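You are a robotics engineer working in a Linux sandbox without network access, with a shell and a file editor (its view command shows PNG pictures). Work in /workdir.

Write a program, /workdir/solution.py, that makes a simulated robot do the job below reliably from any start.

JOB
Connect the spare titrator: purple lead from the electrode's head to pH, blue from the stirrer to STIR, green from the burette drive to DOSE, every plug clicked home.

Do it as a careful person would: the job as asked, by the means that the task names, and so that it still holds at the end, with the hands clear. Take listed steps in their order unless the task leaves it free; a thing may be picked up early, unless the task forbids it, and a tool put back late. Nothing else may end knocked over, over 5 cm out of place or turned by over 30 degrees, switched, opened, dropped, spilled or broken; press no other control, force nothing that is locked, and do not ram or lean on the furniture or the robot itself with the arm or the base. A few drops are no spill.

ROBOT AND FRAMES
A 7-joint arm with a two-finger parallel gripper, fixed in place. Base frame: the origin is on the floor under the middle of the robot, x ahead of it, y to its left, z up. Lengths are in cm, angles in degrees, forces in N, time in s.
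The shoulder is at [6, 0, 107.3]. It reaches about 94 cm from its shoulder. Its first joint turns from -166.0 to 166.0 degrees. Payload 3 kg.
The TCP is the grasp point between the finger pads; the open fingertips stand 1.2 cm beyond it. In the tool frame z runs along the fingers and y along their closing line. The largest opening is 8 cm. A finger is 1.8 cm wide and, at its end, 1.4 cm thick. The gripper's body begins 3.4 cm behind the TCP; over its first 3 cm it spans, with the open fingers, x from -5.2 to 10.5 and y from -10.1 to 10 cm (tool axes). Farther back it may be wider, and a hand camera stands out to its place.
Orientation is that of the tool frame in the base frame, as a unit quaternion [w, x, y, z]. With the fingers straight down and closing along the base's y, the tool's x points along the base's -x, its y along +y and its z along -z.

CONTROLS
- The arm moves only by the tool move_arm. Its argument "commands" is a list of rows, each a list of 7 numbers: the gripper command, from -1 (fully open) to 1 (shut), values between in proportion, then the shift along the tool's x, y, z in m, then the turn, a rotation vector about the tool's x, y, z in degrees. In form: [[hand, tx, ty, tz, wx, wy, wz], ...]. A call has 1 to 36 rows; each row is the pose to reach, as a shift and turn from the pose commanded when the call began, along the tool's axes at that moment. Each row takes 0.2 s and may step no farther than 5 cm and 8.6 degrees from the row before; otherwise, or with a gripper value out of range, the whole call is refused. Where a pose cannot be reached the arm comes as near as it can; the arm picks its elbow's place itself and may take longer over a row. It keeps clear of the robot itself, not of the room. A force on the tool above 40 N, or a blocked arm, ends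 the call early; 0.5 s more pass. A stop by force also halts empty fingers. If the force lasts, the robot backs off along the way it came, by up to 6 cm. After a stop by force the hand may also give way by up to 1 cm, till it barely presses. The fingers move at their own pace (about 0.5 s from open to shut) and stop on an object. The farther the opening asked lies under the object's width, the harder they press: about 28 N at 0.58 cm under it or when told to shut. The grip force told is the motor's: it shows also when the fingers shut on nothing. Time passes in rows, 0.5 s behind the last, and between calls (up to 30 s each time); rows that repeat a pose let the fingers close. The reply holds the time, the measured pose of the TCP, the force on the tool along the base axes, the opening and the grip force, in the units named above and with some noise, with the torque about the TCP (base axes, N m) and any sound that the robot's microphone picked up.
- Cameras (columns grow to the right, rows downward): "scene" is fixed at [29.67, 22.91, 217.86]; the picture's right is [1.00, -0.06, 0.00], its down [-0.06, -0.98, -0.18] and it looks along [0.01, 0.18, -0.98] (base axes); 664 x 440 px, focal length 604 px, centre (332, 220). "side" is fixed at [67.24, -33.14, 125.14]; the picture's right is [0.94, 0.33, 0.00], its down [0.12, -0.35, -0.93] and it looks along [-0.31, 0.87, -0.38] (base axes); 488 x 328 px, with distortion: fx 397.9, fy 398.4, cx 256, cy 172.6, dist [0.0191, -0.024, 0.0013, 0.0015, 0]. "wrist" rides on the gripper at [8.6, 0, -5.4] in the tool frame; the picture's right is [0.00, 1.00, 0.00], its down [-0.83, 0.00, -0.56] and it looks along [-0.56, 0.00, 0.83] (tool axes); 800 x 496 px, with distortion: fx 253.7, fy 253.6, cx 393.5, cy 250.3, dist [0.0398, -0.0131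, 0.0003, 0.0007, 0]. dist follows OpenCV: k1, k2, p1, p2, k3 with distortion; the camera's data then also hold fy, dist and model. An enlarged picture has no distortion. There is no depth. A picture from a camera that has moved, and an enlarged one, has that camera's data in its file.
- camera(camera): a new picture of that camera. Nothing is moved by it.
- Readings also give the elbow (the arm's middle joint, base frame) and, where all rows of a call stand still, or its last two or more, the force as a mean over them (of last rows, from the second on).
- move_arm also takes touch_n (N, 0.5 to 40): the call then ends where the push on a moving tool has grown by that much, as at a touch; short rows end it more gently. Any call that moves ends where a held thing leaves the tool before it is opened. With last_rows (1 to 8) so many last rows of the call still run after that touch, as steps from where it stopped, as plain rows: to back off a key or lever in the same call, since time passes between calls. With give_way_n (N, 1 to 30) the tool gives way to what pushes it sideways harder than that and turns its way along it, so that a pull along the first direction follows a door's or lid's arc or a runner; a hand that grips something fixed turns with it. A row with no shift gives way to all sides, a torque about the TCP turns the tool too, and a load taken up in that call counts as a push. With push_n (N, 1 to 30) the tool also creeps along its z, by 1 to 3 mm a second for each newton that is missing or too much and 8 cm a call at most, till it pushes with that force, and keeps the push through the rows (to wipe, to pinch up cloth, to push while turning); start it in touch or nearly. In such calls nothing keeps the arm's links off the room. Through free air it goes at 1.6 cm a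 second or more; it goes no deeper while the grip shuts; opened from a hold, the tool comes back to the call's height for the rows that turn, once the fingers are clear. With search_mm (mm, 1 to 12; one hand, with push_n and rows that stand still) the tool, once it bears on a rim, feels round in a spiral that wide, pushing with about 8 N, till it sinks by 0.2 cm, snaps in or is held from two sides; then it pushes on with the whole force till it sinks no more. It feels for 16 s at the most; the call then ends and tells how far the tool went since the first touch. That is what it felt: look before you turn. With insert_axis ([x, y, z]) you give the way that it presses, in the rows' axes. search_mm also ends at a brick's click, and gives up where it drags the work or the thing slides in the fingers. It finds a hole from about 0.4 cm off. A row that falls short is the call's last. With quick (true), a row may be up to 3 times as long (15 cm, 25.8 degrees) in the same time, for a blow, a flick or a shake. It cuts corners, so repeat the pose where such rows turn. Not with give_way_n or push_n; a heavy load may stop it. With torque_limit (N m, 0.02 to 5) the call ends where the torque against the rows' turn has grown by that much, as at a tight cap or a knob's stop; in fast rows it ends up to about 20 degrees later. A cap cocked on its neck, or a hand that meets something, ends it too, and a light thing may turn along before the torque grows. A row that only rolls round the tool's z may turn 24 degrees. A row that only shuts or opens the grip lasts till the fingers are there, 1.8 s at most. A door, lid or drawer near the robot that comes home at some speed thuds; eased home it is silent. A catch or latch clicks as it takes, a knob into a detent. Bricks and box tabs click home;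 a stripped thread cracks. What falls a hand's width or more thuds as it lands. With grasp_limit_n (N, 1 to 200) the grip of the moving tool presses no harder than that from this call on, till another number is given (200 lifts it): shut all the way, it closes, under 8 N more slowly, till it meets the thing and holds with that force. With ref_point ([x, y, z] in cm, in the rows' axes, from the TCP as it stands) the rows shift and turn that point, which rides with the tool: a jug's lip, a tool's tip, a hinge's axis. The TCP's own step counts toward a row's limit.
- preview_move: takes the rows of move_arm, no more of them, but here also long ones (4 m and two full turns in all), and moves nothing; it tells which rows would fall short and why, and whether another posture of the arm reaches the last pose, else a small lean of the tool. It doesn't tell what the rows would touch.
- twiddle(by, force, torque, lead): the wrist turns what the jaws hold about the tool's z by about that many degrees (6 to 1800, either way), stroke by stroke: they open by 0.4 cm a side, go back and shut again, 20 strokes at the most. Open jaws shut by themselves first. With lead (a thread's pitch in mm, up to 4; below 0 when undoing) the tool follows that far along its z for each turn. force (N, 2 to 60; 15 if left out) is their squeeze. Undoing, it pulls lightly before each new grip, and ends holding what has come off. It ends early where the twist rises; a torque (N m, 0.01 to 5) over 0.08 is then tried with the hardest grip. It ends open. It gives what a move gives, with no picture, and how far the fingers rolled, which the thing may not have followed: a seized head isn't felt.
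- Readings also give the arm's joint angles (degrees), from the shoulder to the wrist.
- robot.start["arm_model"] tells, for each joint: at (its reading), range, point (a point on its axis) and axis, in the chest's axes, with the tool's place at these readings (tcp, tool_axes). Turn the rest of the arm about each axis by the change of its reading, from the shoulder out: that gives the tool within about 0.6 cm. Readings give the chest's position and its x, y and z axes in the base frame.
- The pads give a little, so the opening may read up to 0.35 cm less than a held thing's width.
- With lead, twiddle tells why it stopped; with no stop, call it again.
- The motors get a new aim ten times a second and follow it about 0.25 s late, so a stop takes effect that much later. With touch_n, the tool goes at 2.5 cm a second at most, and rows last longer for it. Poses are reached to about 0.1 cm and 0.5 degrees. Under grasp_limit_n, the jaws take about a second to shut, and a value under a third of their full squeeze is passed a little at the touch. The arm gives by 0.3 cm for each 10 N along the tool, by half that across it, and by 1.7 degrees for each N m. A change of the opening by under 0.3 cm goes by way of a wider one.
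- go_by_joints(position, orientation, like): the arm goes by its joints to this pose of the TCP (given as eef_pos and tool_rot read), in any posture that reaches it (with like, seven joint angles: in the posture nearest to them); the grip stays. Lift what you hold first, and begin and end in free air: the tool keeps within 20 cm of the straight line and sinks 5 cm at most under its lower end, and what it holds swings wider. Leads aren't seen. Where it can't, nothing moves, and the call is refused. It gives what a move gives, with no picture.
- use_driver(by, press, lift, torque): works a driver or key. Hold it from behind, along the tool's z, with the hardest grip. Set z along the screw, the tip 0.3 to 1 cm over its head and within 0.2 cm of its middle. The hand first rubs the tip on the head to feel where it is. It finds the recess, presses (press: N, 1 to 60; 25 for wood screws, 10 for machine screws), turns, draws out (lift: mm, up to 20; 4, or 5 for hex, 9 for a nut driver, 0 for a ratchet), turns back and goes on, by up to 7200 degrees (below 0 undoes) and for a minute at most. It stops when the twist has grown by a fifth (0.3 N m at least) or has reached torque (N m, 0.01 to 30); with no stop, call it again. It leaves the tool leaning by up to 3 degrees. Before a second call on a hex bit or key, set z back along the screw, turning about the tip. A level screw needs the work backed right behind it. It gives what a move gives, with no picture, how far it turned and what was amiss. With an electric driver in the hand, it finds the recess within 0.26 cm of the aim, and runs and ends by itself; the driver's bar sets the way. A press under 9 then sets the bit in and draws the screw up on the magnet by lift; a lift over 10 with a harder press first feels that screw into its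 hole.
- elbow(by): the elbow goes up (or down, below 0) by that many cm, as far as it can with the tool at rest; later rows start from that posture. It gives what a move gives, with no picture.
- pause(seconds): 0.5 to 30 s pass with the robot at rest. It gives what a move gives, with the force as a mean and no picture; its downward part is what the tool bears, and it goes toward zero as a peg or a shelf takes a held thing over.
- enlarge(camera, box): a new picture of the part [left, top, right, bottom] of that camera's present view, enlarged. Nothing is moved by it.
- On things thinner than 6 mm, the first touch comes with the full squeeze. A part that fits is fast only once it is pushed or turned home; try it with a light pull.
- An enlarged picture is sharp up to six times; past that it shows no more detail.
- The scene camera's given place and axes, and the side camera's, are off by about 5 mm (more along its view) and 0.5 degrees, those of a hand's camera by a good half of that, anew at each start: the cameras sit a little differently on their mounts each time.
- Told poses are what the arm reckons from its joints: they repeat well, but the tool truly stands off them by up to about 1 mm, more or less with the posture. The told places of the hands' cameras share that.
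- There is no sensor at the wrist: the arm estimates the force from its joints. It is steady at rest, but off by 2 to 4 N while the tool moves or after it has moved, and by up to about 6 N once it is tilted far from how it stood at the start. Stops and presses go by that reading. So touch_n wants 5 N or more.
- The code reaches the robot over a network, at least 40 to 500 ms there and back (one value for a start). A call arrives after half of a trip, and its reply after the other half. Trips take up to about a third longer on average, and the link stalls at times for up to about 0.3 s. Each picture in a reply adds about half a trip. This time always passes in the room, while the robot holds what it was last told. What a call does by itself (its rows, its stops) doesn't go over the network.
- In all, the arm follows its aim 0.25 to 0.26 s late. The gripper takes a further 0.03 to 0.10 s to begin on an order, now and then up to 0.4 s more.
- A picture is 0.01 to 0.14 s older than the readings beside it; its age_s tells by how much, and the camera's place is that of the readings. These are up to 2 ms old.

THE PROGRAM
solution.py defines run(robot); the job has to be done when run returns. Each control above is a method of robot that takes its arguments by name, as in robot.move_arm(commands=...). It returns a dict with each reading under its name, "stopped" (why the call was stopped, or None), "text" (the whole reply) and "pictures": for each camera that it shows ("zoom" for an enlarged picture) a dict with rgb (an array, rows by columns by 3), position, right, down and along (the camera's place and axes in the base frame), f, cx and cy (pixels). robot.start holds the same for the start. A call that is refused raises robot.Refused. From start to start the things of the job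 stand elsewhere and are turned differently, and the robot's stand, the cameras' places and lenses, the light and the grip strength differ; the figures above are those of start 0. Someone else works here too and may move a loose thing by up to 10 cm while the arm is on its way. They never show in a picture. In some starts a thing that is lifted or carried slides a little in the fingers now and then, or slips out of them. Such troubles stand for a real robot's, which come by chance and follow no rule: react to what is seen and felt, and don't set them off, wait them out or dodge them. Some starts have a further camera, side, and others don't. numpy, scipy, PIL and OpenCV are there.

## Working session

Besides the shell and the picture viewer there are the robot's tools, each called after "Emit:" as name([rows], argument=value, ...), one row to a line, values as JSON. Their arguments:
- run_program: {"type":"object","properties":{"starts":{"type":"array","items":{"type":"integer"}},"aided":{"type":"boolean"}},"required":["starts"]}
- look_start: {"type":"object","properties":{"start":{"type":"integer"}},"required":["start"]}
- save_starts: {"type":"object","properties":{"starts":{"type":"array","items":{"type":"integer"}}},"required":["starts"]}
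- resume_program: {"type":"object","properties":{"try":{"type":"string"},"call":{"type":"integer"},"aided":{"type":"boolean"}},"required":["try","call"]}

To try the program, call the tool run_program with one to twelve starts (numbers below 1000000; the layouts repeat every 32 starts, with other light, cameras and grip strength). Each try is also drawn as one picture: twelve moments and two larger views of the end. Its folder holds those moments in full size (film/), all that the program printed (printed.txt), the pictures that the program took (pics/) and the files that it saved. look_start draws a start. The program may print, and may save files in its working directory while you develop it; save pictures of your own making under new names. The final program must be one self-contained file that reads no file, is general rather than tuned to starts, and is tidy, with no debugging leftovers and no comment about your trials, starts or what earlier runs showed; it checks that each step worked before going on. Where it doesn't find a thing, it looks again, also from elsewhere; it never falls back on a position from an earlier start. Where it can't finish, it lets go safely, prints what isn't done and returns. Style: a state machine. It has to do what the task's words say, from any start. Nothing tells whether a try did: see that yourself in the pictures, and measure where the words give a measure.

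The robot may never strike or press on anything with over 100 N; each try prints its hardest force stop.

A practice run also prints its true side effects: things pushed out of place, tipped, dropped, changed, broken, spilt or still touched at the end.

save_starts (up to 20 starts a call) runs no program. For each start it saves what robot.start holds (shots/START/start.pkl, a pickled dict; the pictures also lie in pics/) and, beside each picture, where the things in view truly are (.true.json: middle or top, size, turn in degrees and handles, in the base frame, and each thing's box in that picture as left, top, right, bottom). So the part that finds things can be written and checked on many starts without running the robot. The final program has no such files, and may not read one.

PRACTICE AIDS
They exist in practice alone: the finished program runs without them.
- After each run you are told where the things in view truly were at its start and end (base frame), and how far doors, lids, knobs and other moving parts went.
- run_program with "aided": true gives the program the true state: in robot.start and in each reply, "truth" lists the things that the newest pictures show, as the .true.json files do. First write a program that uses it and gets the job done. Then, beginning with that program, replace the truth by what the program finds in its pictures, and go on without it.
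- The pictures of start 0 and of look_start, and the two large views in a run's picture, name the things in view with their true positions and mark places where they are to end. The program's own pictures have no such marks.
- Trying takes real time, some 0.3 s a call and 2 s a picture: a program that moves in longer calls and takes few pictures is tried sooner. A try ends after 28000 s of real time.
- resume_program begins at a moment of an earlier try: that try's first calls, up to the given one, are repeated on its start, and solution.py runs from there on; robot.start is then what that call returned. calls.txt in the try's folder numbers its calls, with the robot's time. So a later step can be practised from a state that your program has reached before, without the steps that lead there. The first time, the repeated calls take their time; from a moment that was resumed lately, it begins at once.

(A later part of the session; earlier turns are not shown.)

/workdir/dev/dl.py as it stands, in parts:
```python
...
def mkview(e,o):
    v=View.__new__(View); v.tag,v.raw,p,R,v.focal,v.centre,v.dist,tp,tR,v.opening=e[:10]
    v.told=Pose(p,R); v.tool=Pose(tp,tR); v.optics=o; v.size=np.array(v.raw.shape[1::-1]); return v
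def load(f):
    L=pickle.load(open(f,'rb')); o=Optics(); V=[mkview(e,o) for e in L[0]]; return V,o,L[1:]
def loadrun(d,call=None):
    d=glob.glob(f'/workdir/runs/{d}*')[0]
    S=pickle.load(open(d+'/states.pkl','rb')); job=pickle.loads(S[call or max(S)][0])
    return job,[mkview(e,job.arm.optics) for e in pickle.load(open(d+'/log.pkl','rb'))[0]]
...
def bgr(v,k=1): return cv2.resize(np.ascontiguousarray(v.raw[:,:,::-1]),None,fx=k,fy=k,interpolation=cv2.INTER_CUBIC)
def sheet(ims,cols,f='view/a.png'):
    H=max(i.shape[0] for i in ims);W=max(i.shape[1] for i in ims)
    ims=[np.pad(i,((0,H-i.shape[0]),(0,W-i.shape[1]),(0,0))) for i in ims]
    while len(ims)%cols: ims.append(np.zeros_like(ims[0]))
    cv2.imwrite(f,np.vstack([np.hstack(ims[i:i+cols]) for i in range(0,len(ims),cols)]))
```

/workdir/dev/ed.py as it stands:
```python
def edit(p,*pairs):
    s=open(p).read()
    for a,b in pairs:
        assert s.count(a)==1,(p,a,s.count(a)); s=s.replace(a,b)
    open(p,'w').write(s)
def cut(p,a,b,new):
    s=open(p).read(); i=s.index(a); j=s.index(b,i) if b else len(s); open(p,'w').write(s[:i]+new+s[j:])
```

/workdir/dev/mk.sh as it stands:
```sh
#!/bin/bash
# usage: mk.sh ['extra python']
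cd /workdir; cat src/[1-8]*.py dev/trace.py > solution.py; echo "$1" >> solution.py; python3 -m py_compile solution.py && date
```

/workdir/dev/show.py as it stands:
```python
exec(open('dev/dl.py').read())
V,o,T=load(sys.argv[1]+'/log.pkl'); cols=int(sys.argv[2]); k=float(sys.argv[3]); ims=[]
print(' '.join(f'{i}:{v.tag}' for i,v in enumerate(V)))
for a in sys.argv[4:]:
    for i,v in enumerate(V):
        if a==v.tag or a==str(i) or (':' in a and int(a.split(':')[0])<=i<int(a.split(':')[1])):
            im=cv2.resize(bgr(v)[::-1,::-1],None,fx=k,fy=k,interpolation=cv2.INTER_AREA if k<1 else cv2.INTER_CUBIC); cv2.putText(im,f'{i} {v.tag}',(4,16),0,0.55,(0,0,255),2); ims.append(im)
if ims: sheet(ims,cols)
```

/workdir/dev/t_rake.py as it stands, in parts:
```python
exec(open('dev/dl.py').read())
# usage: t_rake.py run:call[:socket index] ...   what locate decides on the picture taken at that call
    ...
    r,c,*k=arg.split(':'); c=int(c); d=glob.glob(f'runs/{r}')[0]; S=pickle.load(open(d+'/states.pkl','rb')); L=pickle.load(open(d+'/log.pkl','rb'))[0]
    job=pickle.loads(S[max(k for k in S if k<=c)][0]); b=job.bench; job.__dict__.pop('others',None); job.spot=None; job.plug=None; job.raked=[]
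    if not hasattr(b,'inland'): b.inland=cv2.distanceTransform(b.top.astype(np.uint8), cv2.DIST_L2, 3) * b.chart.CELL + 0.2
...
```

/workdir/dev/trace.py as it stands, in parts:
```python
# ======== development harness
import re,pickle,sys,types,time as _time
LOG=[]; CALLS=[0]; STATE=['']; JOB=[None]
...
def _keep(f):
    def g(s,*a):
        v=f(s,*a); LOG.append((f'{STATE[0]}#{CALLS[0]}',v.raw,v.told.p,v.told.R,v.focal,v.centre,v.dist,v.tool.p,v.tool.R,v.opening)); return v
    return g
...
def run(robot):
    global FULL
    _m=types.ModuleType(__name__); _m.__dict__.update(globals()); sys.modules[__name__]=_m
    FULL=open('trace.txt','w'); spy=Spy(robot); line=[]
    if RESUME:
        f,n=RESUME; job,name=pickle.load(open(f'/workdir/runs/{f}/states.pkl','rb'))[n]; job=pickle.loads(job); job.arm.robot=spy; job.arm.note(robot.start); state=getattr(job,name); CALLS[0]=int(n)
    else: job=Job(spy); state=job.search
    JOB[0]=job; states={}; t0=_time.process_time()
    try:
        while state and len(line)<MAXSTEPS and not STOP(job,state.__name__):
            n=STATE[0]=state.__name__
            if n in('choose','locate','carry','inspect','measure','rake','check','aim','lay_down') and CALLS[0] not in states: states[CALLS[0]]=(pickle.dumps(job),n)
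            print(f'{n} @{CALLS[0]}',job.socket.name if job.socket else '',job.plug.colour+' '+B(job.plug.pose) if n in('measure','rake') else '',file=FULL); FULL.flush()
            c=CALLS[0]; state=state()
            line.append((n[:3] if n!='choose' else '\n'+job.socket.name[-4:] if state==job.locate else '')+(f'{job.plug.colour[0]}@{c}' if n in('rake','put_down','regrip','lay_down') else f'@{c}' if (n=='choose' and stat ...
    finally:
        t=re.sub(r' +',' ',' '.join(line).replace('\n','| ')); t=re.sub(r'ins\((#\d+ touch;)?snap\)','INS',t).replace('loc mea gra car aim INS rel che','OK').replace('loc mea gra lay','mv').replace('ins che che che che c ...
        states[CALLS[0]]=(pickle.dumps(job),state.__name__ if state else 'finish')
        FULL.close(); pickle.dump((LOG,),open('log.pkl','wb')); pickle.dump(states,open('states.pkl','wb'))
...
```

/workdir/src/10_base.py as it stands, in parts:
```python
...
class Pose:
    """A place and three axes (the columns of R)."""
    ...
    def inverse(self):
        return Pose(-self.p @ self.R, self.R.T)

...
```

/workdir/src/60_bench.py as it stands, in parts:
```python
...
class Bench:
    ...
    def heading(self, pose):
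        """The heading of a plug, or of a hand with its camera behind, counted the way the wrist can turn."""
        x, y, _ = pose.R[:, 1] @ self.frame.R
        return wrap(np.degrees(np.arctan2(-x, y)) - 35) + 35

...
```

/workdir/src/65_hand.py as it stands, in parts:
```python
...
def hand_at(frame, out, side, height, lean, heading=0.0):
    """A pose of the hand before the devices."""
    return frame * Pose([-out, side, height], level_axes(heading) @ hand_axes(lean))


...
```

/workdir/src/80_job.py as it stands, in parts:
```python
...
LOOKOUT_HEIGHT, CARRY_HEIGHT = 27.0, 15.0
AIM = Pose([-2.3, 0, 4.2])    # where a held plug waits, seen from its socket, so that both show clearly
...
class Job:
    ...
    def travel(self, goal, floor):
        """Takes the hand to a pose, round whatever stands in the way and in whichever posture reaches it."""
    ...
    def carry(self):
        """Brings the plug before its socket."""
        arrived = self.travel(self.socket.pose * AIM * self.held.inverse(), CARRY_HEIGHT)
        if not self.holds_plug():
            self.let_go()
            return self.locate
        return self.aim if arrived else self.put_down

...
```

View /workdir/view/a.png

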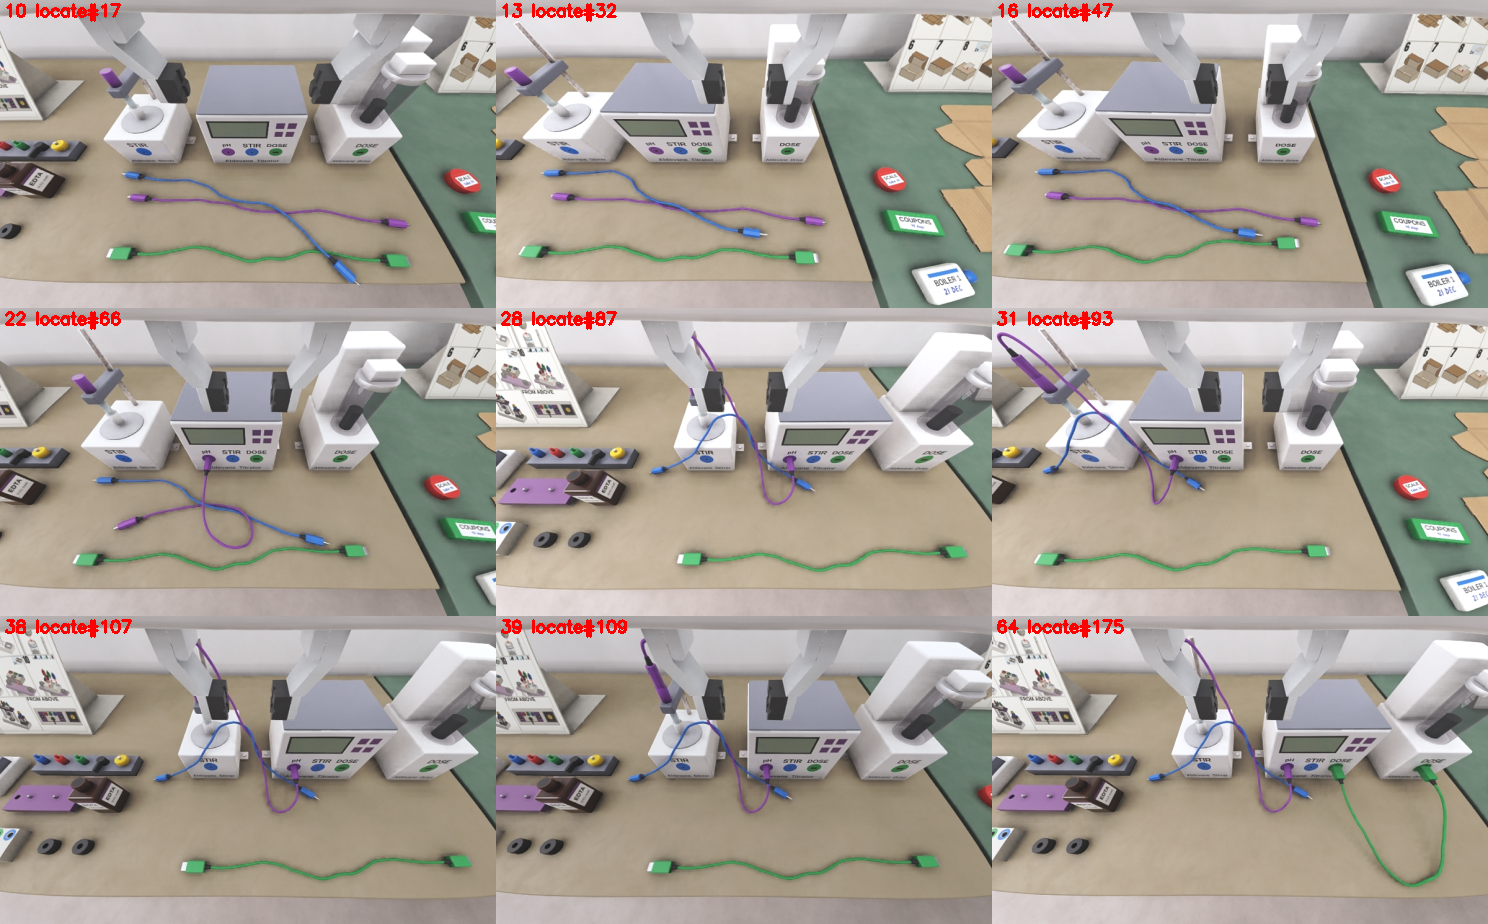

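```bash
cd /workdir && rm -rf runs/00* runs/01[0-9]* ; du -sh runs; python3 - <<'E'
exec(open('dev/ed.py').read())
edit('dev/trace.py',("import re,pickle,sys,types,time as _time","import re,pickle,sys,types,zlib,time as _time"),
("CALLS[0]}',v.raw,","CALLS[0]}',cv2.imencode('.png',v.raw,[16,1])[1],"),
("job=pickle.loads(job);","job=pickle.loads(zlib.decompress(job) if job[:1]==b'x' else job);"),
("states[CALLS[0]]=(pickle.dumps(job),n)","states[CALLS[0]]=(zlib.compress(pickle.dumps(job),1),n)"),
("states[CALLS[0]]=(pickle.dumps(job),state","states[CALLS[0]]=(zlib.compress(pickle.dumps(job),1),state"),
("print('cpu %.0f'%(_time.process_time()-t0),","import resource; print('cpu %.0f'%(_time.process_time()-t0),'MB',resource.getrusage(0).ru_maxrss//1000,"))
edit('dev/dl.py',("v.told=Pose(p,R);","v.raw=v.raw if v.raw.ndim==3 else cv2.imdecode(v.raw,1); v.told=Pose(p,R);"),
("def load(f):","import zlib\ndef unjob(s): return pickle.loads(zlib.decompress(s) if s[:1]==b'x' else s)\ndef load(f):"),
("job=pickle.loads(S[call or max(S)][0])","job=unjob(S[call or max(S)][0])"))
edit('dev/t_rake.py',("job=pickle.loads(S","job=unjob(S"))
edit('src/80_job.py',('''        arrived = self.travel(self.socket.pose * AIM * self.held.inverse(), CARRY_HEIGHT)
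''','''        if self.socket.upright and self.arm.tool.p[2] < self.bench.frame.p[2] + CARRY_HEIGHT:
            self.travel(hand_at(self.bench.frame, 12, 12, 33, 25, self.bench.heading(self.arm.tool)), 0)
        arrived = self.travel(self.socket.pose * AIM * self.held.inverse(), CARRY_HEIGHT)
'''))
E
dev/mk.sh "RESUME=('024_start2',73)"
```

```text
6.0G	runs
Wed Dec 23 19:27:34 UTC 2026
```

Emit:
resume_program(try="024_start2", call=73, aided=true)

```text
start 2: the program ran to its end; ended at 310 s after 140 calls; force stops 0; side effects: none; picture: runs/025_start2/film.png
truly, at the start (base frame, cm): green lead middle [33.6, 40.7, 74.3]; green plug middle [17.8, 56.7, 74.6], turned 44.0 degrees; green plug middle [49.0, 24.4, 74.6], turned -136.0 degrees; blue lead middle [36.4, 50.7, 74.4]; blue plug middle [24.8, 70.0, 74.7], turned 36.0 degrees; blue plug middle [41.8, 29.3, 74.7], turned -180.0 degrees; purple lead middle [39.6, 45.3, 74.3]; purple plug middle [23.7, 64.0, 74.7], turned 40.0 degrees; purple plug middle [55.0, 26.3, 74.7], turned -141.0 degrees
truly, at the end (base frame, cm): green lead middle [46.2, 35.0, 76.5]; green plug middle [47.9, 49.3, 79.0], turned -45.0 degrees; green plug middle [60.3, 36.9, 79.0], turned -45.0 degrees; blue lead middle [31.2, 55.1, 77.3]; blue plug middle [28.6, 68.9, 79.0], turned 135.0 degrees; blue plug middle [44.5, 53.0, 79.0], turned 135.0 degrees; purple lead middle [33.0, 64.7, 85.1]; purple plug middle [33.4, 73.7, 94.5], turned 4.0 degrees; purple plug middle [40.8, 56.4, 79.0], turned -45.0 degrees; green case middle [67.4, 13.6, 74.8], turned -51.0 degrees; tin middle [73.4, 19.7, 74.8], turned -30.0 degrees
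truly, parts that move: mailer left inner wall turns from 90 (shut) to 0 (open) degrees: 0 at the start, 0 to 0 on the way, 0 at the end; mailer left wall top turns from 90 (shut) to 0 (open) degrees: 0 at the start, 0 to 0 on the way, 0 at the end; mailer left outer wall turns from 90 (shut) to 0 (open) degrees: 0 at the start, 0 to 0 on the way, 0 at the end; mailer left front ear turns from 90 (shut) to 0 (open) degrees: -0 at the start, -0 to -0 on the way, -0 at the end; mailer left back ear turns from 90 (shut) to 0 (open) degrees: 0 at the start, 0 to 0 on the way, 0 at the end
car aim INS rel che | rrer@86 rakb@88 rakb@95 rakb@102 mvb@116 OK | STIR@141 OK | rive@160 OK | DOSE@180 OK END cpu 13 MB 278 plugged [1, 1, 1, 1, 1, 1]
```

```bash
cd /workdir && python3 dev/show.py runs/025_start2 3 0.62 locate#88 locate#95 locate#102 locate#109 locate#124 locate#143 | cut -c1-400; du -sh runs/024_start2/* 
```

```text
0:aim#76 1:aim#77 2:check#86 3:locate#88 4:locate#95 5:locate#102 6:locate#109 7:measure#111 8:grasp#113 9:locate#124 10:measure#126 11:grasp#128 12:aim#133 13:aim#134 14:check#141 15:locate#143 16:measure#145 17:grasp#147 18:aim#152 19:aim#153 20:check#160 21:locate#162 22:measure#164 23:grasp#166 24:aim#171 25:aim#172 26:check#180 27:locate#182 28:measure#184 29:grasp#186 30:aim#191 31:aim#192 3
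8.0K	runs/024_start2/calls.txt
2.8M	runs/024_start2/film
1.5M	runs/024_start2/film.png
96M	runs/024_start2/log.pkl
38M	runs/024_start2/pics
4.0K	runs/024_start2/printed.txt
80K	runs/024_start2/solution.py
180M	runs/024_start2/states.pkl
24K	runs/024_start2/trace.txt
```

View /workdir/view/a.png

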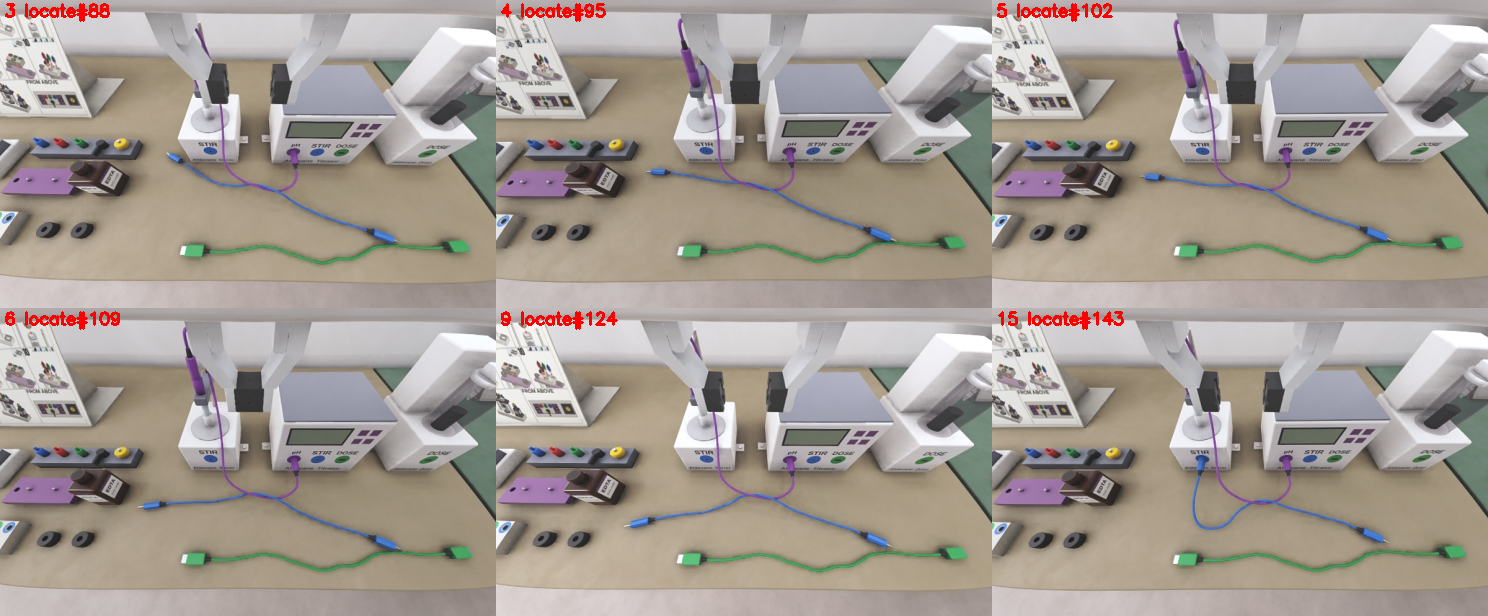

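```bash
cd /workdir && rm -rf runs/02[0-3]*/states.pkl runs/024*/states.pkl; dev/mk.sh
```

```text
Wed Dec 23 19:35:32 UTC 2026
```

Emit:
run_program(starts=[4,10,13,23,31,24,30,9], aided=true)

```text
start 4: the program ran to its end; ended at 380 s after 219 calls; force stops 0; side effects: none; picture: runs/026_start4/film.png
truly, at the start (base frame, cm): green lead middle [38.4, 34.0, 74.3]; green plug middle [21.8, 49.1, 74.6], turned 47.0 degrees; green plug middle [54.7, 18.5, 74.6], turned -133.0 degrees; blue lead middle [32.7, 52.3, 74.3]; blue plug middle [19.3, 70.6, 74.7], turned 35.0 degrees; blue plug middle [45.7, 33.7, 74.7], turned -145.0 degrees; purple lead middle [42.9, 41.1, 74.3]; purple plug middle [27.1, 59.7, 74.7], turned 40.0 degrees; purple plug middle [58.4, 22.1, 74.7], turned -140.0 degrees
truly, at the end (base frame, cm): green lead middle [44.9, 30.5, 76.3]; green plug middle [47.9, 42.3, 79.0], turned -45.0 degrees; green plug middle [60.3, 29.9, 79.0], turned -45.0 degrees; blue lead middle [32.7, 44.8, 77.0]; blue plug middle [28.7, 61.8, 79.0], turned -44.0 degrees; blue plug middle [44.5, 46.0, 79.0], turned -45.0 degrees; purple lead middle [33.7, 58.3, 86.0]; purple plug middle [33.4, 66.7, 94.5], turned -43.0 degrees; purple plug middle [40.9, 49.3, 79.0], turned -45.0 degrees; green case middle [67.4, 6.6, 74.8], turned -51.0 degrees; tin middle [73.4, 12.6, 74.8], turned -30.0 degrees
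truly, parts that move: mailer left inner wall turns from 90 (shut) to 0 (open) degrees: 0 at the start, 0 to 0 on the way, 0 at the end; mailer left wall top turns from 90 (shut) to 0 (open) degrees: 0 at the start, 0 to 0 on the way, 0 at the end; mailer left outer wall turns from 90 (shut) to 0 (open) degrees: 0 at the start, 0 to 0 on the way, 0 at the end; mailer left back ear turns from 90 (shut) to 0 (open) degrees: 0 at the start, 0 to 0 on the way, 0 at the end; mailer left front ear turns from 90 (shut) to 0 (open) degrees: -0 at the start, -0 to -0 on the way, -0 at the end
 | pH@15 mvp@24(#28 touch) loc mea gra(#35 short;JOINTS) car aim INS rel che | head@54 rakp@56 rakp@63 mvp@77 OK | rrer@105 rakb@107 mvb@121 OK | STIR@147 OK | rive@166 OK | DOSE@186 OK END cpu 22 MB 426 plugged [1, 1, 1, 1, 1, 1]

start 10: the program ran to its end; ended at 260 s after 172 calls; force stops 0; side effects: none; picture: runs/026_start10/film.png
truly, at the start (base frame, cm): green lead middle [49.7, 4.0, 74.3]; green plug middle [47.7, 26.3, 74.6], turned 5.0 degrees; green plug middle [51.3, -18.4, 74.6], turned -175.0 degrees; blue lead middle [55.4, 18.9, 74.3]; blue plug middle [55.0, 41.6, 74.7], turned 0.0 degrees; blue plug middle [55.3, -3.8, 74.7], turned -180.0 degrees; purple lead middle [59.1, 7.4, 74.3]; purple plug middle [58.1, 31.8, 74.7], turned 2.0 degrees; purple plug middle [59.5, -17.1, 74.7], turned -178.0 degrees
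truly, at the end (base frame, cm): green lead middle [53.6, 0.3, 76.4]; green plug middle [63.7, 6.0, 79.0], turned -90.0 degrees; green plug middle [63.7, -11.5, 79.0], turned -90.0 degrees; blue lead middle [54.3, 19.4, 76.4]; blue plug middle [64.0, 33.5, 79.0], turned -90.0 degrees; blue plug middle [64.0, 11.0, 79.0], turned -90.0 degrees; purple lead middle [65.6, 27.9, 85.9]; purple plug middle [70.8, 33.5, 94.5], turned -115.0 degrees; purple plug middle [63.8, 16.0, 79.0], turned -90.0 degrees; green case middle [52.3, -33.0, 74.8], turned -96.0 degrees; tin middle [60.8, -33.0, 74.8], turned -75.0 degrees
truly, parts that move: mailer left inner wall turns from 90 (shut) to 0 (open) degrees: 0 at the start, 0 to 0 on the way, 0 at the end; mailer left wall top turns from 90 (shut) to 0 (open) degrees: 0 at the start, 0 to 0 on the way, 0 at the end; mailer left outer wall turns from 90 (shut) to 0 (open) degrees: 0 at the start, 0 to 0 on the way, 0 at the end; mailer left back ear turns from 90 (shut) to 0 (open) degrees: 0 at the start, 0 to 0 on the way, 0 at the end; mailer left front ear turns from 90 (shut) to 0 (open) degrees: -0 at the start, -0 to -0 on the way, -0 at the end
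 | pH@15 rakp@17 OK | head@42 mvp@51 OK | rrer@81 OK | STIR@100 OK | rive@120 OK | DOSE@139 OK END cpu 18 MB 426 plugged [1, 1, 1, 1, 1, 1]

start 13: the program ran to its end; ended at 337 s after 203 calls; force stops 0; side effects: none; picture: runs/026_start13/film.png
truly, at the start (base frame, cm): green lead middle [39.9, 38.3, 74.3]; green plug middle [22.8, 52.8, 74.6], turned 49.0 degrees; green plug middle [56.9, 23.6, 74.6], turned -131.0 degrees; blue lead middle [31.9, 48.0, 74.3]; blue plug middle [13.3, 61.0, 74.7], turned 54.0 degrees; blue plug middle [50.1, 34.4, 74.7], turned -126.0 degrees; purple lead middle [38.4, 53.3, 74.3]; purple plug middle [19.1, 68.2, 74.7], turned 52.0 degrees; purple plug middle [57.5, 38.0, 74.7], turned -128.0 degrees
truly, at the end (base frame, cm): green lead middle [48.7, 32.9, 76.6]; green plug middle [51.4, 45.8, 79.0], turned -45.0 degrees; green plug middle [63.8, 33.4, 79.0], turned -45.0 degrees; blue lead middle [37.5, 48.1, 78.2]; blue plug middle [32.2, 65.3, 79.0], turned -43.0 degrees; blue plug middle [48.1, 49.5, 79.0], turned -45.0 degrees; purple lead middle [37.4, 61.2, 86.4]; purple plug middle [37.0, 70.2, 94.5], turned -144.0 degrees; purple plug middle [44.4, 52.9, 79.0], turned -45.0 degrees; green case middle [70.9, 10.1, 74.8], turned -51.0 degrees; tin middle [76.9, 16.1, 74.8], turned -30.0 degrees
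truly, parts that move: mailer left inner wall turns from 90 (shut) to 0 (open) degrees: 0 at the start, 0 to 0 on the way, 0 at the end; mailer left wall top turns from 90 (shut) to 0 (open) degrees: 0 at the start, 0 to 0 on the way, 0 at the end; mailer left outer wall turns from 90 (shut) to 0 (open) degrees: 0 at the start, 0 to 0 on the way, 0 at the end; mailer left front ear turns from 90 (shut) to 0 (open) degrees: -0 at the start, -0 to -0 on the way, -0 at the end; mailer left back ear turns from 90 (shut) to 0 (open) degrees: 0 at the start, 0 to 0 on the way, 0 at the end
 | pH@15 mvb@24(#28 touch) rakp@32 mvp@46(#50 touch) OK | head@71 loc mea(#74 short;JOINTS) gra layp@83 OK | rrer@111 OK | STIR@131 OK | rive@151 OK | DOSE@170 OK END cpu 20 MB 426 plugged [1, 1, 1, 1, 1, 1]

start 23: the program ran to its end; ended at 271 s after 202 calls; force stops 0; side effects: none; picture: runs/026_start23/film.png
truly, at the start (base frame, cm): green lead middle [43.6, 43.1, 74.3]; green plug middle [26.0, 57.0, 74.6], turned 51.0 degrees; green plug middle [61.0, 28.9, 74.6], turned -129.0 degrees; blue lead middle [36.1, 58.2, 74.3]; blue plug middle [20.2, 74.4, 74.7], turned 44.0 degrees; blue plug middle [51.7, 41.7, 74.7], turned -136.0 degrees; purple lead middle [45.8, 54.4, 74.3]; purple plug middle [27.4, 70.6, 74.7], turned 48.0 degrees; purple plug middle [63.8, 37.9, 74.7], turned -132.0 degrees
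truly, at the end (base frame, cm): green lead middle [49.7, 38.6, 76.5]; green plug middle [51.4, 52.9, 79.0], turned -45.0 degrees; green plug middle [63.8, 40.5, 79.0], turned -45.0 degrees; blue lead middle [32.4, 56.8, 76.5]; blue plug middle [32.1, 72.5, 79.0], turned -45.0 degrees; blue plug middle [48.1, 56.6, 79.0], turned -45.0 degrees; purple lead middle [37.3, 68.9, 86.0]; purple plug middle [37.0, 77.3, 94.5], turned -61.0 degrees; purple plug middle [44.4, 59.9, 79.0], turned -45.0 degrees; green case middle [70.9, 17.2, 74.8], turned -51.0 degrees; tin middle [76.9, 23.2, 74.8], turned -30.0 degrees
truly, parts that move: mailer left inner wall turns from 90 (shut) to 0 (open) degrees: 0 at the start, 0 to 0 on the way, 0 at the end; mailer left wall top turns from 90 (shut) to 0 (open) degrees: 0 at the start, 0 to 0 on the way, 0 at the end; mailer left outer wall turns from 90 (shut) to 0 (open) degrees: 0 at the start, 0 to 0 on the way, 0 at the end; mailer left back ear turns from 90 (shut) to 0 (open) degrees: 0 at the start, 0 to 0 on the way, 0 at the end; mailer left front ear turns from 90 (shut) to 0 (open) degrees: -0 at the start, -0 to -0 on the way, -0 at the end
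 | pH@15 mvg@24 rakp@32 mvp@46 OK | head@71 rakp@73 rakp@80 OK | rrer@109 OK | STIR@129 OK | rive@148 OK | DOSE@168 OK END cpu 23 MB 427 plugged [1, 1, 1, 1, 1, 1]

start 31: the program ran to its end; ended at 319 s after 223 calls; force stops 0; side effects: none; picture: runs/026_start31/film.png
truly, at the start (base frame, cm): green lead middle [57.2, -2.6, 74.3]; green plug middle [54.4, 19.7, 74.6], turned 5.0 degrees; green plug middle [59.9, -24.9, 74.6], turned -173.0 degrees; blue lead middle [57.9, 8.5, 74.3]; blue plug middle [56.8, 31.2, 74.7], turned 2.0 degrees; blue plug middle [57.8, -14.2, 74.7], turned 176.0 degrees; purple lead middle [62.9, 2.1, 74.3]; purple plug middle [61.0, 26.5, 74.7], turned 4.0 degrees; purple plug middle [64.3, -22.3, 74.7], turned -176.0 degrees
truly, at the end (base frame, cm): green lead middle [58.6, -9.7, 76.3]; green plug middle [68.8, -4.0, 79.0], turned -90.0 degrees; green plug middle [68.7, -21.5, 79.0], turned -90.0 degrees; blue lead middle [59.2, 9.6, 76.4]; blue plug middle [69.0, 23.5, 79.0], turned -90.0 degrees; blue plug middle [69.0, 1.0, 79.0], turned -89.0 degrees; purple lead middle [69.8, 17.0, 86.1]; purple plug middle [75.8, 23.5, 94.5], turned -154.0 degrees; purple plug middle [68.8, 6.0, 79.0], turned -90.0 degrees; green case middle [57.3, -43.0, 74.8], turned -96.0 degrees; tin middle [65.8, -43.0, 74.8], turned -75.0 degrees
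truly, parts that move: mailer left inner wall turns from 90 (shut) to 0 (open) degrees: 0 at the start, 0 to 0 on the way, 0 at the end; mailer left wall top turns from 90 (shut) to 0 (open) degrees: 0 at the start, 0 to 0 on the way, 0 at the end; mailer left outer wall turns from 90 (shut) to 0 (open) degrees: 0 at the start, 0 to 0 on the way, 0 at the end; mailer left back ear turns from 90 (shut) to 0 (open) degrees: 0 at the start, 0 to 0 on the way, 0 at the end
 | pH@15 mvp@24(#28 touch) OK | head@50 mvb@59 mvp@74 loc mea gra car(#91 the held thing left the tool; the commanded pose is now the me;thud) OK | rrer@114 mvg@123 OK | STIR@149 OK | rive@169 OK | DOSE@188 OK END cpu 22 MB 426 plugged [1, 1, 1, 1, 1, 1]

start 24: the program ran to its end; ended at 256 s after 175 calls; force stops 0; side effects: none; picture: runs/026_start24/film.png
truly, at the start (base frame, cm): green lead middle [35.6, 43.1, 74.3]; green plug middle [17.9, 56.9, 74.6], turned 52.0 degrees; green plug middle [53.1, 29.0, 74.6], turned -128.0 degrees; blue lead middle [25.3, 57.1, 74.3]; blue plug middle [9.2, 73.1, 74.7], turned 45.0 degrees; blue plug middle [41.1, 40.8, 74.7], turned -136.0 degrees; purple lead middle [32.1, 56.3, 74.3]; purple plug middle [15.0, 73.9, 74.7], turned 43.0 degrees; purple plug middle [48.7, 38.4, 74.7], turned -137.0 degrees; head thumb nut middle [0.9, 78.0, 74.8], turned -45.0 degrees; square titrant bottle middle [7.6, 83.3, 78.4], turned -45.0 degrees; head thumb nut middle [-3.3, 82.2, 74.8], turned -45.0 degrees
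truly, at the end (base frame, cm): green lead middle [41.3, 41.5, 76.3]; green plug middle [44.4, 52.9, 79.0], turned -45.0 degrees; green plug middle [56.8, 40.5, 79.0], turned -45.0 degrees; blue lead middle [28.2, 55.5, 76.8]; blue plug middle [25.1, 72.4, 79.0], turned -44.0 degrees; blue plug middle [41.0, 56.5, 79.0], turned -45.0 degrees; purple lead middle [30.4, 69.0, 86.0]; purple plug middle [29.9, 77.3, 94.5], turned -98.0 degrees; purple plug middle [37.3, 59.9, 79.0], turned -45.0 degrees; green case middle [63.9, 17.2, 74.8], turned -51.0 degrees; tin middle [69.9, 23.2, 74.8], turned -30.0 degrees
truly, parts that move: mailer left inner wall turns from 90 (shut) to 0 (open) degrees: 0 at the start, 0 to 0 on the way, 0 at the end; mailer left wall top turns from 90 (shut) to 0 (open) degrees: 0 at the start, 0 to 0 on the way, 0 at the end; mailer left outer wall turns from 90 (shut) to 0 (open) degrees: 0 at the start, 0 to 0 on the way, 0 at the end; mailer left front ear turns from 90 (shut) to 0 (open) degrees: -0 at the start, -0 to -0 on the way, -0 at the end; mailer left back ear turns from 90 (shut) to 0 (open) degrees: 0 at the start, 0 to 0 on the way, 0 at the end
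 | pH@15 OK | head@34 mvp@43 loc mea gra OK | rrer@82 OK | STIR@102 OK | rive@122 OK | DOSE@142 OK END cpu 18 MB 426 plugged [1, 1, 1, 1, 1, 1]

start 30: the program ran to its end; ended at 271 s after 191 calls; force stops 0; side effects: none; picture: runs/026_start30/film.png
truly, at the start (base frame, cm): green lead middle [59.6, 9.0, 74.3]; green plug middle [58.6, 31.4, 74.6], turned 2.0 degrees; green plug middle [60.3, -13.5, 74.6], turned -178.0 degrees; blue lead middle [64.4, 15.9, 74.3]; blue plug middle [62.3, 38.5, 74.7], turned 5.0 degrees; blue plug middle [66.0, -6.7, 74.7], turned -175.0 degrees; purple lead middle [70.9, 6.1, 74.3]; purple plug middle [68.7, 30.5, 74.7], turned 5.0 degrees; purple plug middle [72.7, -18.3, 74.7], turned -175.0 degrees; white flask middle [53.9, -33.8, 74.9], turned -82.0 degrees; green case middle [62.3, -33.0, 74.8], turned -96.0 degrees
truly, at the end (base frame, cm): green lead middle [63.6, 0.3, 76.3]; green plug middle [73.8, 6.0, 79.0], turned -90.0 degrees; green plug middle [73.7, -11.5, 79.0], turned -90.0 degrees; blue lead middle [64.3, 19.4, 76.5]; blue plug middle [74.0, 33.5, 79.0], turned -90.0 degrees; blue plug middle [74.0, 11.0, 79.0], turned -90.0 degrees; purple lead middle [75.1, 27.6, 85.8]; purple plug middle [80.8, 33.5, 94.5], turned -31.0 degrees; purple plug middle [73.8, 16.0, 79.0], turned -92.0 degrees; green case middle [62.3, -33.0, 74.8], turned -96.0 degrees; tin middle [70.8, -33.0, 74.8], turned -75.0 degrees
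truly, parts that move: mailer left inner wall turns from 90 (shut) to 0 (open) degrees: 0 at the start, 0 to 0 on the way, 0 at the end; mailer left wall top turns from 90 (shut) to 0 (open) degrees: 0 at the start, 0 to 0 on the way, 0 at the end; mailer left outer wall turns from 90 (shut) to 0 (open) degrees: 0 at the start, 0 to 0 on the way, 0 at the end; mailer left back ear turns from 90 (shut) to 0 (open) degrees: 0 at the start, 0 to 0 on the way, 0 at the end; mailer left front ear turns from 90 (shut) to 0 (open) degrees: -0 at the start, -0 to -0 on the way, -0 at the end
 | pH@15 rakp@17 loc mea gra car aim putp@34 layp@34 OK | head@59 mvp@68 OK | rrer@98 OK | STIR@118 OK | rive@137 OK | DOSE@156 OK END cpu 20 MB 426 plugged [1, 1, 1, 1, 1, 1]

start 9: the program ran to its end; ended at 333 s after 208 calls; force stops 0; side effects: none; picture: runs/026_start9/film.png
truly, at the start (base frame, cm): green lead middle [43.1, 52.2, 74.3]; green plug middle [26.5, 67.3, 74.6], turned 45.0 degrees; green plug middle [59.9, 37.4, 74.6], turned -133.0 degrees; blue lead middle [46.3, 42.3, 74.3]; blue plug middle [26.8, 54.0, 74.7], turned 54.0 degrees; blue plug middle [65.5, 30.1, 74.7], turned -123.0 degrees; purple lead middle [45.0, 41.8, 74.4]; purple plug middle [30.1, 61.0, 74.7], turned 44.0 degrees; purple plug middle [60.4, 22.9, 74.7], turned -133.0 degrees
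truly, at the end (base frame, cm): green lead middle [48.2, 34.5, 76.4]; green plug middle [51.2, 45.8, 79.0], turned -48.0 degrees; green plug middle [63.8, 33.4, 79.0], turned -45.0 degrees; blue lead middle [35.2, 48.5, 76.6]; blue plug middle [32.2, 65.4, 79.0], turned -45.0 degrees; blue plug middle [48.1, 49.5, 79.0], turned -45.0 degrees; purple lead middle [36.4, 62.4, 85.1]; purple plug middle [37.0, 70.2, 94.5], turned 52.0 degrees; purple plug middle [44.4, 52.9, 79.0], turned -45.0 degrees; green case middle [70.9, 10.1, 74.8], turned -51.0 degrees; tin middle [76.9, 16.1, 74.8], turned -30.0 degrees
truly, parts that move: mailer left inner wall turns from 90 (shut) to 0 (open) degrees: 0 at the start, 0 to 0 on the way, 0 at the end; mailer left outer wall turns from 90 (shut) to 0 (open) degrees: 0 at the start, 0 to 0 on the way, 0 at the end; mailer left back ear turns from 90 (shut) to 0 (open) degrees: 0 at the start, 0 to 0 on the way, 0 at the end; mailer left front ear turns from 90 (shut) to 0 (open) degrees: -0 at the start, -0 to -0 on the way, -0 at the end; mailer left wall top turns from 90 (shut) to 0 (open) degrees: 0 at the start, 0 to 0 on the way, 0 at the end
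 | pH@15 OK | head@34 mvp@43 OK | rrer@71 OK | STIR@91 OK | rive@110 rakg@112 mvg@126 OK | DOSE@152 mvg@161 loc(#168 short;#170 short;JOINTS) mea gra car aim INS rel che END cpu 19 MB 426 plugged [1, 1, 1, 1, 1, 1]
```

```bash
cd /workdir && cat > dev/tr.sh <<'E'
#!/bin/bash
# usage: tr.sh run from to
awk -v a=$2 -v b=$3 '{ if (match($0,/[#@][0-9]+/)) n=substr($0,RSTART+1,RLENGTH-1)+0; if (n>=a && n<=b) print }' /workdir/runs/$1/trace.txt | cut -c1-${4:-150}
E
chmod +x dev/tr.sh; dev/tr.sh 026_start31 82 96; echo; dev/tr.sh 026_start30 24 36; echo; dev/tr.sh 026_start24 51 60; echo; dev/tr.sh 026_start9 176 190
```

```text
measure @82 the electrode's head purple u31.02 v11.49 z0.65 h66
   #83 t117 move 9 u29.73 v12.12 z19.69 h66 F [0, 1, 1] w 1.9 [-13, 24, 45, 117, -20, 43, -22]   
     fit_lying_plug u31.02 v11.47 z0.65 h70 dip -0.0 seen 0.68
grasp @84 the electrode's head 
   #85 t119 move 4 u28.54 v13.38 z4.23 h70 F [-1, 0, 1] w 1.9 [-12, 43, 34, 126, -31, 2, -28]   
     fit_lying_plug u30.96 v11.46 z0.78 h68 dip -0.2 seen 0.88
   #87 t120 move 1 u28.52 v12.43 z3.15 h68 F [0, -1, 2] w 1.9 [-10, 44, 31, 125, -30, 1, -26]   
   #88 t122 move 6 u28.55 v12.46 z1.95 h68 F [-1, 1, 2] w 1.9 [-9, 46, 30, 124, -31, 0, -26]   
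   #89 t123 move 2 u28.54 v12.45 z1.95 h68 F [-1, 1, 1] w 1.26 [-9, 46, 30, 124, -31, 0, -26]   
carry @89 the electrode's head 
   #90 t126 move 8 u11.96 v11.92 z32.95 h68 F [0, 0, 0] w 1.26 [-89, 34, 103, 131, -18, 43, -44]   
   #91 t128 move 18 u16.35 v6.76 z29.26 h115 F [0, 1, 0] w 0.0 [-45, 26, 72, 112, -42, 64, -70] thud stopped in row 9: the held thing left the tool; t
   #92 t129 move 2 u16.31 v6.73 z29.23 h115 F [1, 2, -1] w 2.8 [-45, 26, 72, 112, -42, 64, -70]   
locate @92 the electrode's head 
   #93 t133 move 16 u14.06 v10.02 z26.96 h-0 F [-1, 0, 0] w 2.8 [-41, 12, 58, 120, -12, 54, 24]   
measure @94 the electrode's head purple u25.80 v2.14 z0.65 h32
   #95 t136 move 5 u24.98 v6.02 z19.69 h24 F [0, 0, 0] w 2.21 [-22, 33, 51, 109, -34, 49, 22]   
     fit_lying_plug u25.84 v2.17 z0.66 h34 dip -0.2 seen 0.92
grasp @96 the electrode's head 

measure @24 pH purple u-31.04 v10.90 z0.65 h-95
   #25 t36 move 11 u-29.59 v10.69 z19.57 h-71 F [1, 0, 1] w 2.81 [-10, 20, -7, 114, -2, 43, 56]   
     fit_lying_plug u-30.99 v10.83 z0.65 h-95 dip -0.0 seen 1.00
grasp @26 pH 
   #27 t38 move 4 u-28.67 v11.56 z4.12 h-79 F [3, 2, -1] w 2.42 [15, 40, -30, 119, -34, 17, 104]   
     fit_lying_plug u-30.95 v10.83 z0.72 h-96 dip -0.1 seen 0.96
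   #29 t39 move 1 u-28.55 v10.71 z2.68 h-80 F [3, 2, 1] w 2.42 [13, 43, -28, 116, -32, 19, 103]   
   #30 t41 move 5 u-28.52 v10.54 z1.62 h-80 F [3, 1, 0] w 2.42 [13, 44, -28, 115, -32, 18, 103]   
   #31 t42 move 2 u-28.57 v10.54 z1.66 h-80 F [1, 1, 3] w 1.26 [13, 44, -28, 116, -32, 17, 104]   
carry @31 pH 
   #32 t46 move 16 u5.02 v4.98 z10.00 h0 F [0, 1, -1] w 1.28 [18, 34, -8, 117, -43, 1, 54]   
aim @32 pH 
     fit_held_plug [-0.0, 0.02, 0.15] [-0.0, -8.9, -0.6]
     refit_socket [-0.01, 0.0, 0.05] [0.0, 0.0, 0.0]
put_down @34 pH 
     plan_spot purple u5.00 v4.50 z0.65 h0 -> u5.00 v6.50 z0.65 h0
lay_down @34 pH 
   #35 t49 move 3 u4.99 v8.92 z3.91 h1 F [1, -1, 0] w 1.28 [11, 38, 0, 118, -42, 5, 52]   
   #36 t49 move 1 u4.88 v8.97 z3.10 h1 F [1, 1, -1] w 1.28 [12, 39, -1, 118, -43, 4, 52]   

measure @51 the electrode's head purple u28.26 v10.76 z0.65 h67
   #52 t74 move 11 u26.79 v11.24 z19.79 h67 F [1, 0, 1] w 1.87 [67, 32, 17, 97, -8, 48, -26]   
     fit_lying_plug u28.18 v10.85 z0.65 h68 dip 0.0 seen 0.82
grasp @53 the electrode's head 
   #54 t76 move 4 u25.71 v12.81 z4.37 h68 F [-3, -1, 0] w 1.87 [58, 46, 24, 112, -6, 6, -36]   
     fit_lying_plug u27.97 v10.87 z1.31 h68 dip -10.3 seen 0.88
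   #56 t78 move 1 u25.57 v11.83 z3.55 h68 F [0, -1, -1] w 1.87 [57, 48, 24, 110, -6, 7, -37]   
   #57 t80 move 5 u25.53 v11.88 z2.51 h68 F [0, -1, 1] w 1.87 [57, 49, 23, 109, -6, 5, -37]   
   #58 t81 move 2 u25.51 v11.82 z2.75 h68 F [1, -1, 6] w 0.0 [57, 49, 23, 109, -6, 5, -37]   
   #59 t83 move 2 u25.50 v11.83 z2.71 h68 F [1, -1, 1] w 2.81 [57, 49, 23, 109, -6, 5, -37]   
   #60 t84 move 2 u25.51 v11.91 z7.51 h68 F [0, 0, -1] w 2.81 [55, 42, 26, 112, -5, 9, -36]   
locate @60 the electrode's head 

   #176 t287 move 4 u10.36 v15.38 z3.96 h72 F [1, 1, 1] w 2.24 [16, 38, 43, 135, 35, 4, -103]   
     fit_lying_plug u12.79 v13.60 z0.66 h73 dip -0.3 seen 0.58
   #178 t289 move 1 u10.26 v14.37 z2.73 h72 F [0, -1, 1] w 2.24 [17, 41, 42, 133, 34, 4, -103]   
   #179 t291 move 6 u10.34 v14.38 z1.52 h73 F [0, 0, 1] w 2.24 [18, 43, 41, 132, 33, 3, -104]   
   #180 t292 move 2 u10.35 v14.42 z1.52 h73 F [-1, 1, 3] w 1.65 [18, 43, 41, 132, 33, 3, -104]   
carry @180 DOSE 
   #181 t296 move 16 u-5.14 v4.86 z9.97 h-0 F [1, 1, 0] w 1.65 [46, 30, 6, 128, 42, -9, -38]   
aim @181 DOSE 
     fit_held_plug [0.46, 0.06, 0.17] [0.0, -4.6, -0.0]
     refit_socket [-0.04, -0.02, 0.05] [0.0, 0.0, 0.0]
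   #184 t299 move 4 u-5.00 v4.29 z5.94 h-0 F [2, 2, 0] w 1.65 [52, 35, -1, 123, 41, -4, -35]   
insert @184 DOSE 
   #185 t301 move 3 u-5.01 v3.55 z5.99 h-0 F [1, 0, 0] w 1.65 [53, 36, -2, 122, 41, -3, -34]   
   #186 t304 move 12 u-5.02 v2.77 z5.88 h-0 F [-16, -3, -1] w 1.65 [52, 37, -1, 120, 41, -3, -34]   
   #187 t305 move 1 u-5.01 v2.76 z5.88 h-0 F [-1, 0, -2] w 1.65 [52, 37, -1, 120, 40, -4, -34] snap  
release @187 DOSE 
   #188 t307 move 2 u-5.01 v2.77 z5.89 h-0 F [2, 1, 0] w 3.25 [52, 37, -1, 120, 40, -4, -34]   
   #189 t308 move 2 u-5.06 v3.24 z11.32 h-0 F [2, 0, 0] w 3.25 [61, 29, -11, 124, 37, 4, -29]   
choose @189 DOSE 
check @189 DOSE 
   #190 t310 move 7 u-13.96 v4.02 z27.11 h0 F [2, 1, 1] w 3.25 [70, 20, -36, 105, 13, 59, -17]   
     refit_socket [-0.01, -0.03, -0.04] [0.0, 0.0, 0.0]
     fit_seated_plug green [-0.17, 0.05, -0.01] [1.7, 0.9, -3.5]
```

```bash
cd /workdir && cat > dev/multi.py <<'E'
exec(open('dev/dl.py').read())
# usage: multi.py cols scale run:tag,tag ...
cols=int(sys.argv[1]); k=float(sys.argv[2]); ims=[]
for a in sys.argv[3:]:
    r,tags=a.split(':'); L=pickle.load(open(f'runs/{r}/log.pkl','rb'))[0]
    for t in tags.split(','):
        for e in L:
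            if e[0].split('#')[1]==t:
                im=cv2.resize(bgr(mkview(e,None))[::-1,::-1],None,fx=k,fy=k,interpolation=cv2.INTER_AREA if k<1 else cv2.INTER_CUBIC); cv2.putText(im,f'{r[3:]} {e[0]}',(4,16),0,0.55,(0,0,255),2); ims.append(im)
sheet(ims,cols)
E
python3 dev/multi.py 3 0.6 026_start31:82,84,86,94 026_start30:33 026_start24:51,53,55 026_start9:191; dev/tr.sh 026_start9 190 215 | grep fit_se;  dev/tr.sh 026_start31 96 112
```

```text
     fit_seated_plug green [-0.17, 0.05, -0.01] [1.7, 0.9, -3.5]
     fit_seated_plug green [-0.15, 0.04, -0.02] [-1.4, -0.7, -3.2]
     fit_seated_plug green [-0.09, -0.0, -0.01] [2.4, -0.3, 0.8]
     fit_seated_plug green [-0.17, 0.05, -0.0] [1.5, 0.7, -3.6]
     fit_seated_plug green [-0.15, 0.04, -0.02] [-1.2, -0.9, -3.2]
     fit_seated_plug blue [-0.02, 0.01, 0.0] [13.2, 0.0, 0.2]
     fit_seated_plug purple [-0.01, -0.01, 0.0] [-3.0, 0.7, 0.1]
     fit_seated_plug purple [-0.01, 0.01, 0.02] [-0.7, 1.1, 0.7]
     fit_seated_plug blue [0.02, 0.0, 0.0] [1.9, 0.3, 0.0]
grasp @96 the electrode's head 
   #97 t138 move 4 u24.47 v5.17 z4.01 h26 F [0, 0, 0] w 2.21 [-4, 44, 21, 111, -75, 7, 55]   
     fit_lying_plug u25.79 v2.20 z0.75 h33 dip 0.3 seen 0.92
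   #99 t139 move 1 u24.47 v4.26 z2.85 h25 F [0, 1, 2] w 2.21 [-3, 47, 20, 109, -75, 8, 56]   
   #100 t141 move 6 u24.41 v4.32 z1.58 h25 F [1, 1, 1] w 2.21 [-2, 48, 19, 108, -76, 7, 56]   
   #101 t142 move 2 u24.42 v4.33 z1.64 h25 F [1, 1, 2] w 1.29 [-2, 48, 19, 108, -76, 7, 56]   
carry @101 the electrode's head 
   #102 t145 move 9 u12.07 v12.02 z32.98 h25 F [0, 1, 0] w 1.29 [-100, 26, 114, 138, -34, 32, 12]   
   #103 t150 move 22 u22.48 v-0.51 z23.92 h180 F [1, 2, -1] w 1.29 [-30, 33, 55, 117, -134, 42, -55]   
aim @103 the electrode's head 
     fit_held_plug [0.03, -0.06, 0.07] [0.0, -1.7, -0.7]
     refit_socket [0.01, -0.05, 0.02] [0.0, 0.0, 0.0]
   #106 t154 move 4 u22.45 v-4.54 z23.02 h180 F [0, 3, 0] w 1.29 [-26, 39, 52, 110, -137, 42, -58]   
insert @106 the electrode's head 
   #107 t155 move 4 u22.50 v-4.51 z22.29 h180 F [3, 4, 2] w 1.29 [-25, 40, 51, 110, -138, 43, -57]   
   #108 t158 move 13 u22.53 v-4.51 z21.56 h180 F [1, 1, 17] w 1.29 [-25, 41, 51, 110, -140, 44, -56] snap  
   #109 t159 move 1 u22.53 v-4.54 z21.56 h180 F [2, 3, 2] w 1.29 [-25, 41, 51, 110, -139, 44, -57]   
release @109 the electrode's head 
   #110 t160 move 2 u22.52 v-4.55 z21.44 h180 F [2, 3, -1] w 2.77 [-25, 41, 51, 110, -139, 44, -57]   
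   #111 t161 move 2 u22.53 v0.92 z21.95 h180 F [2, 3, -2] w 2.77 [-29, 33, 55, 120, -138, 46, -51]   
choose @111 the electrode's head 
check @111 the electrode's head 
   #112 t166 move 22 u22.54 v8.93 z26.63 h22 F [0, 1, -1] w 2.77 [-30, 34, 65, 102, -35, 75, 24]   
```

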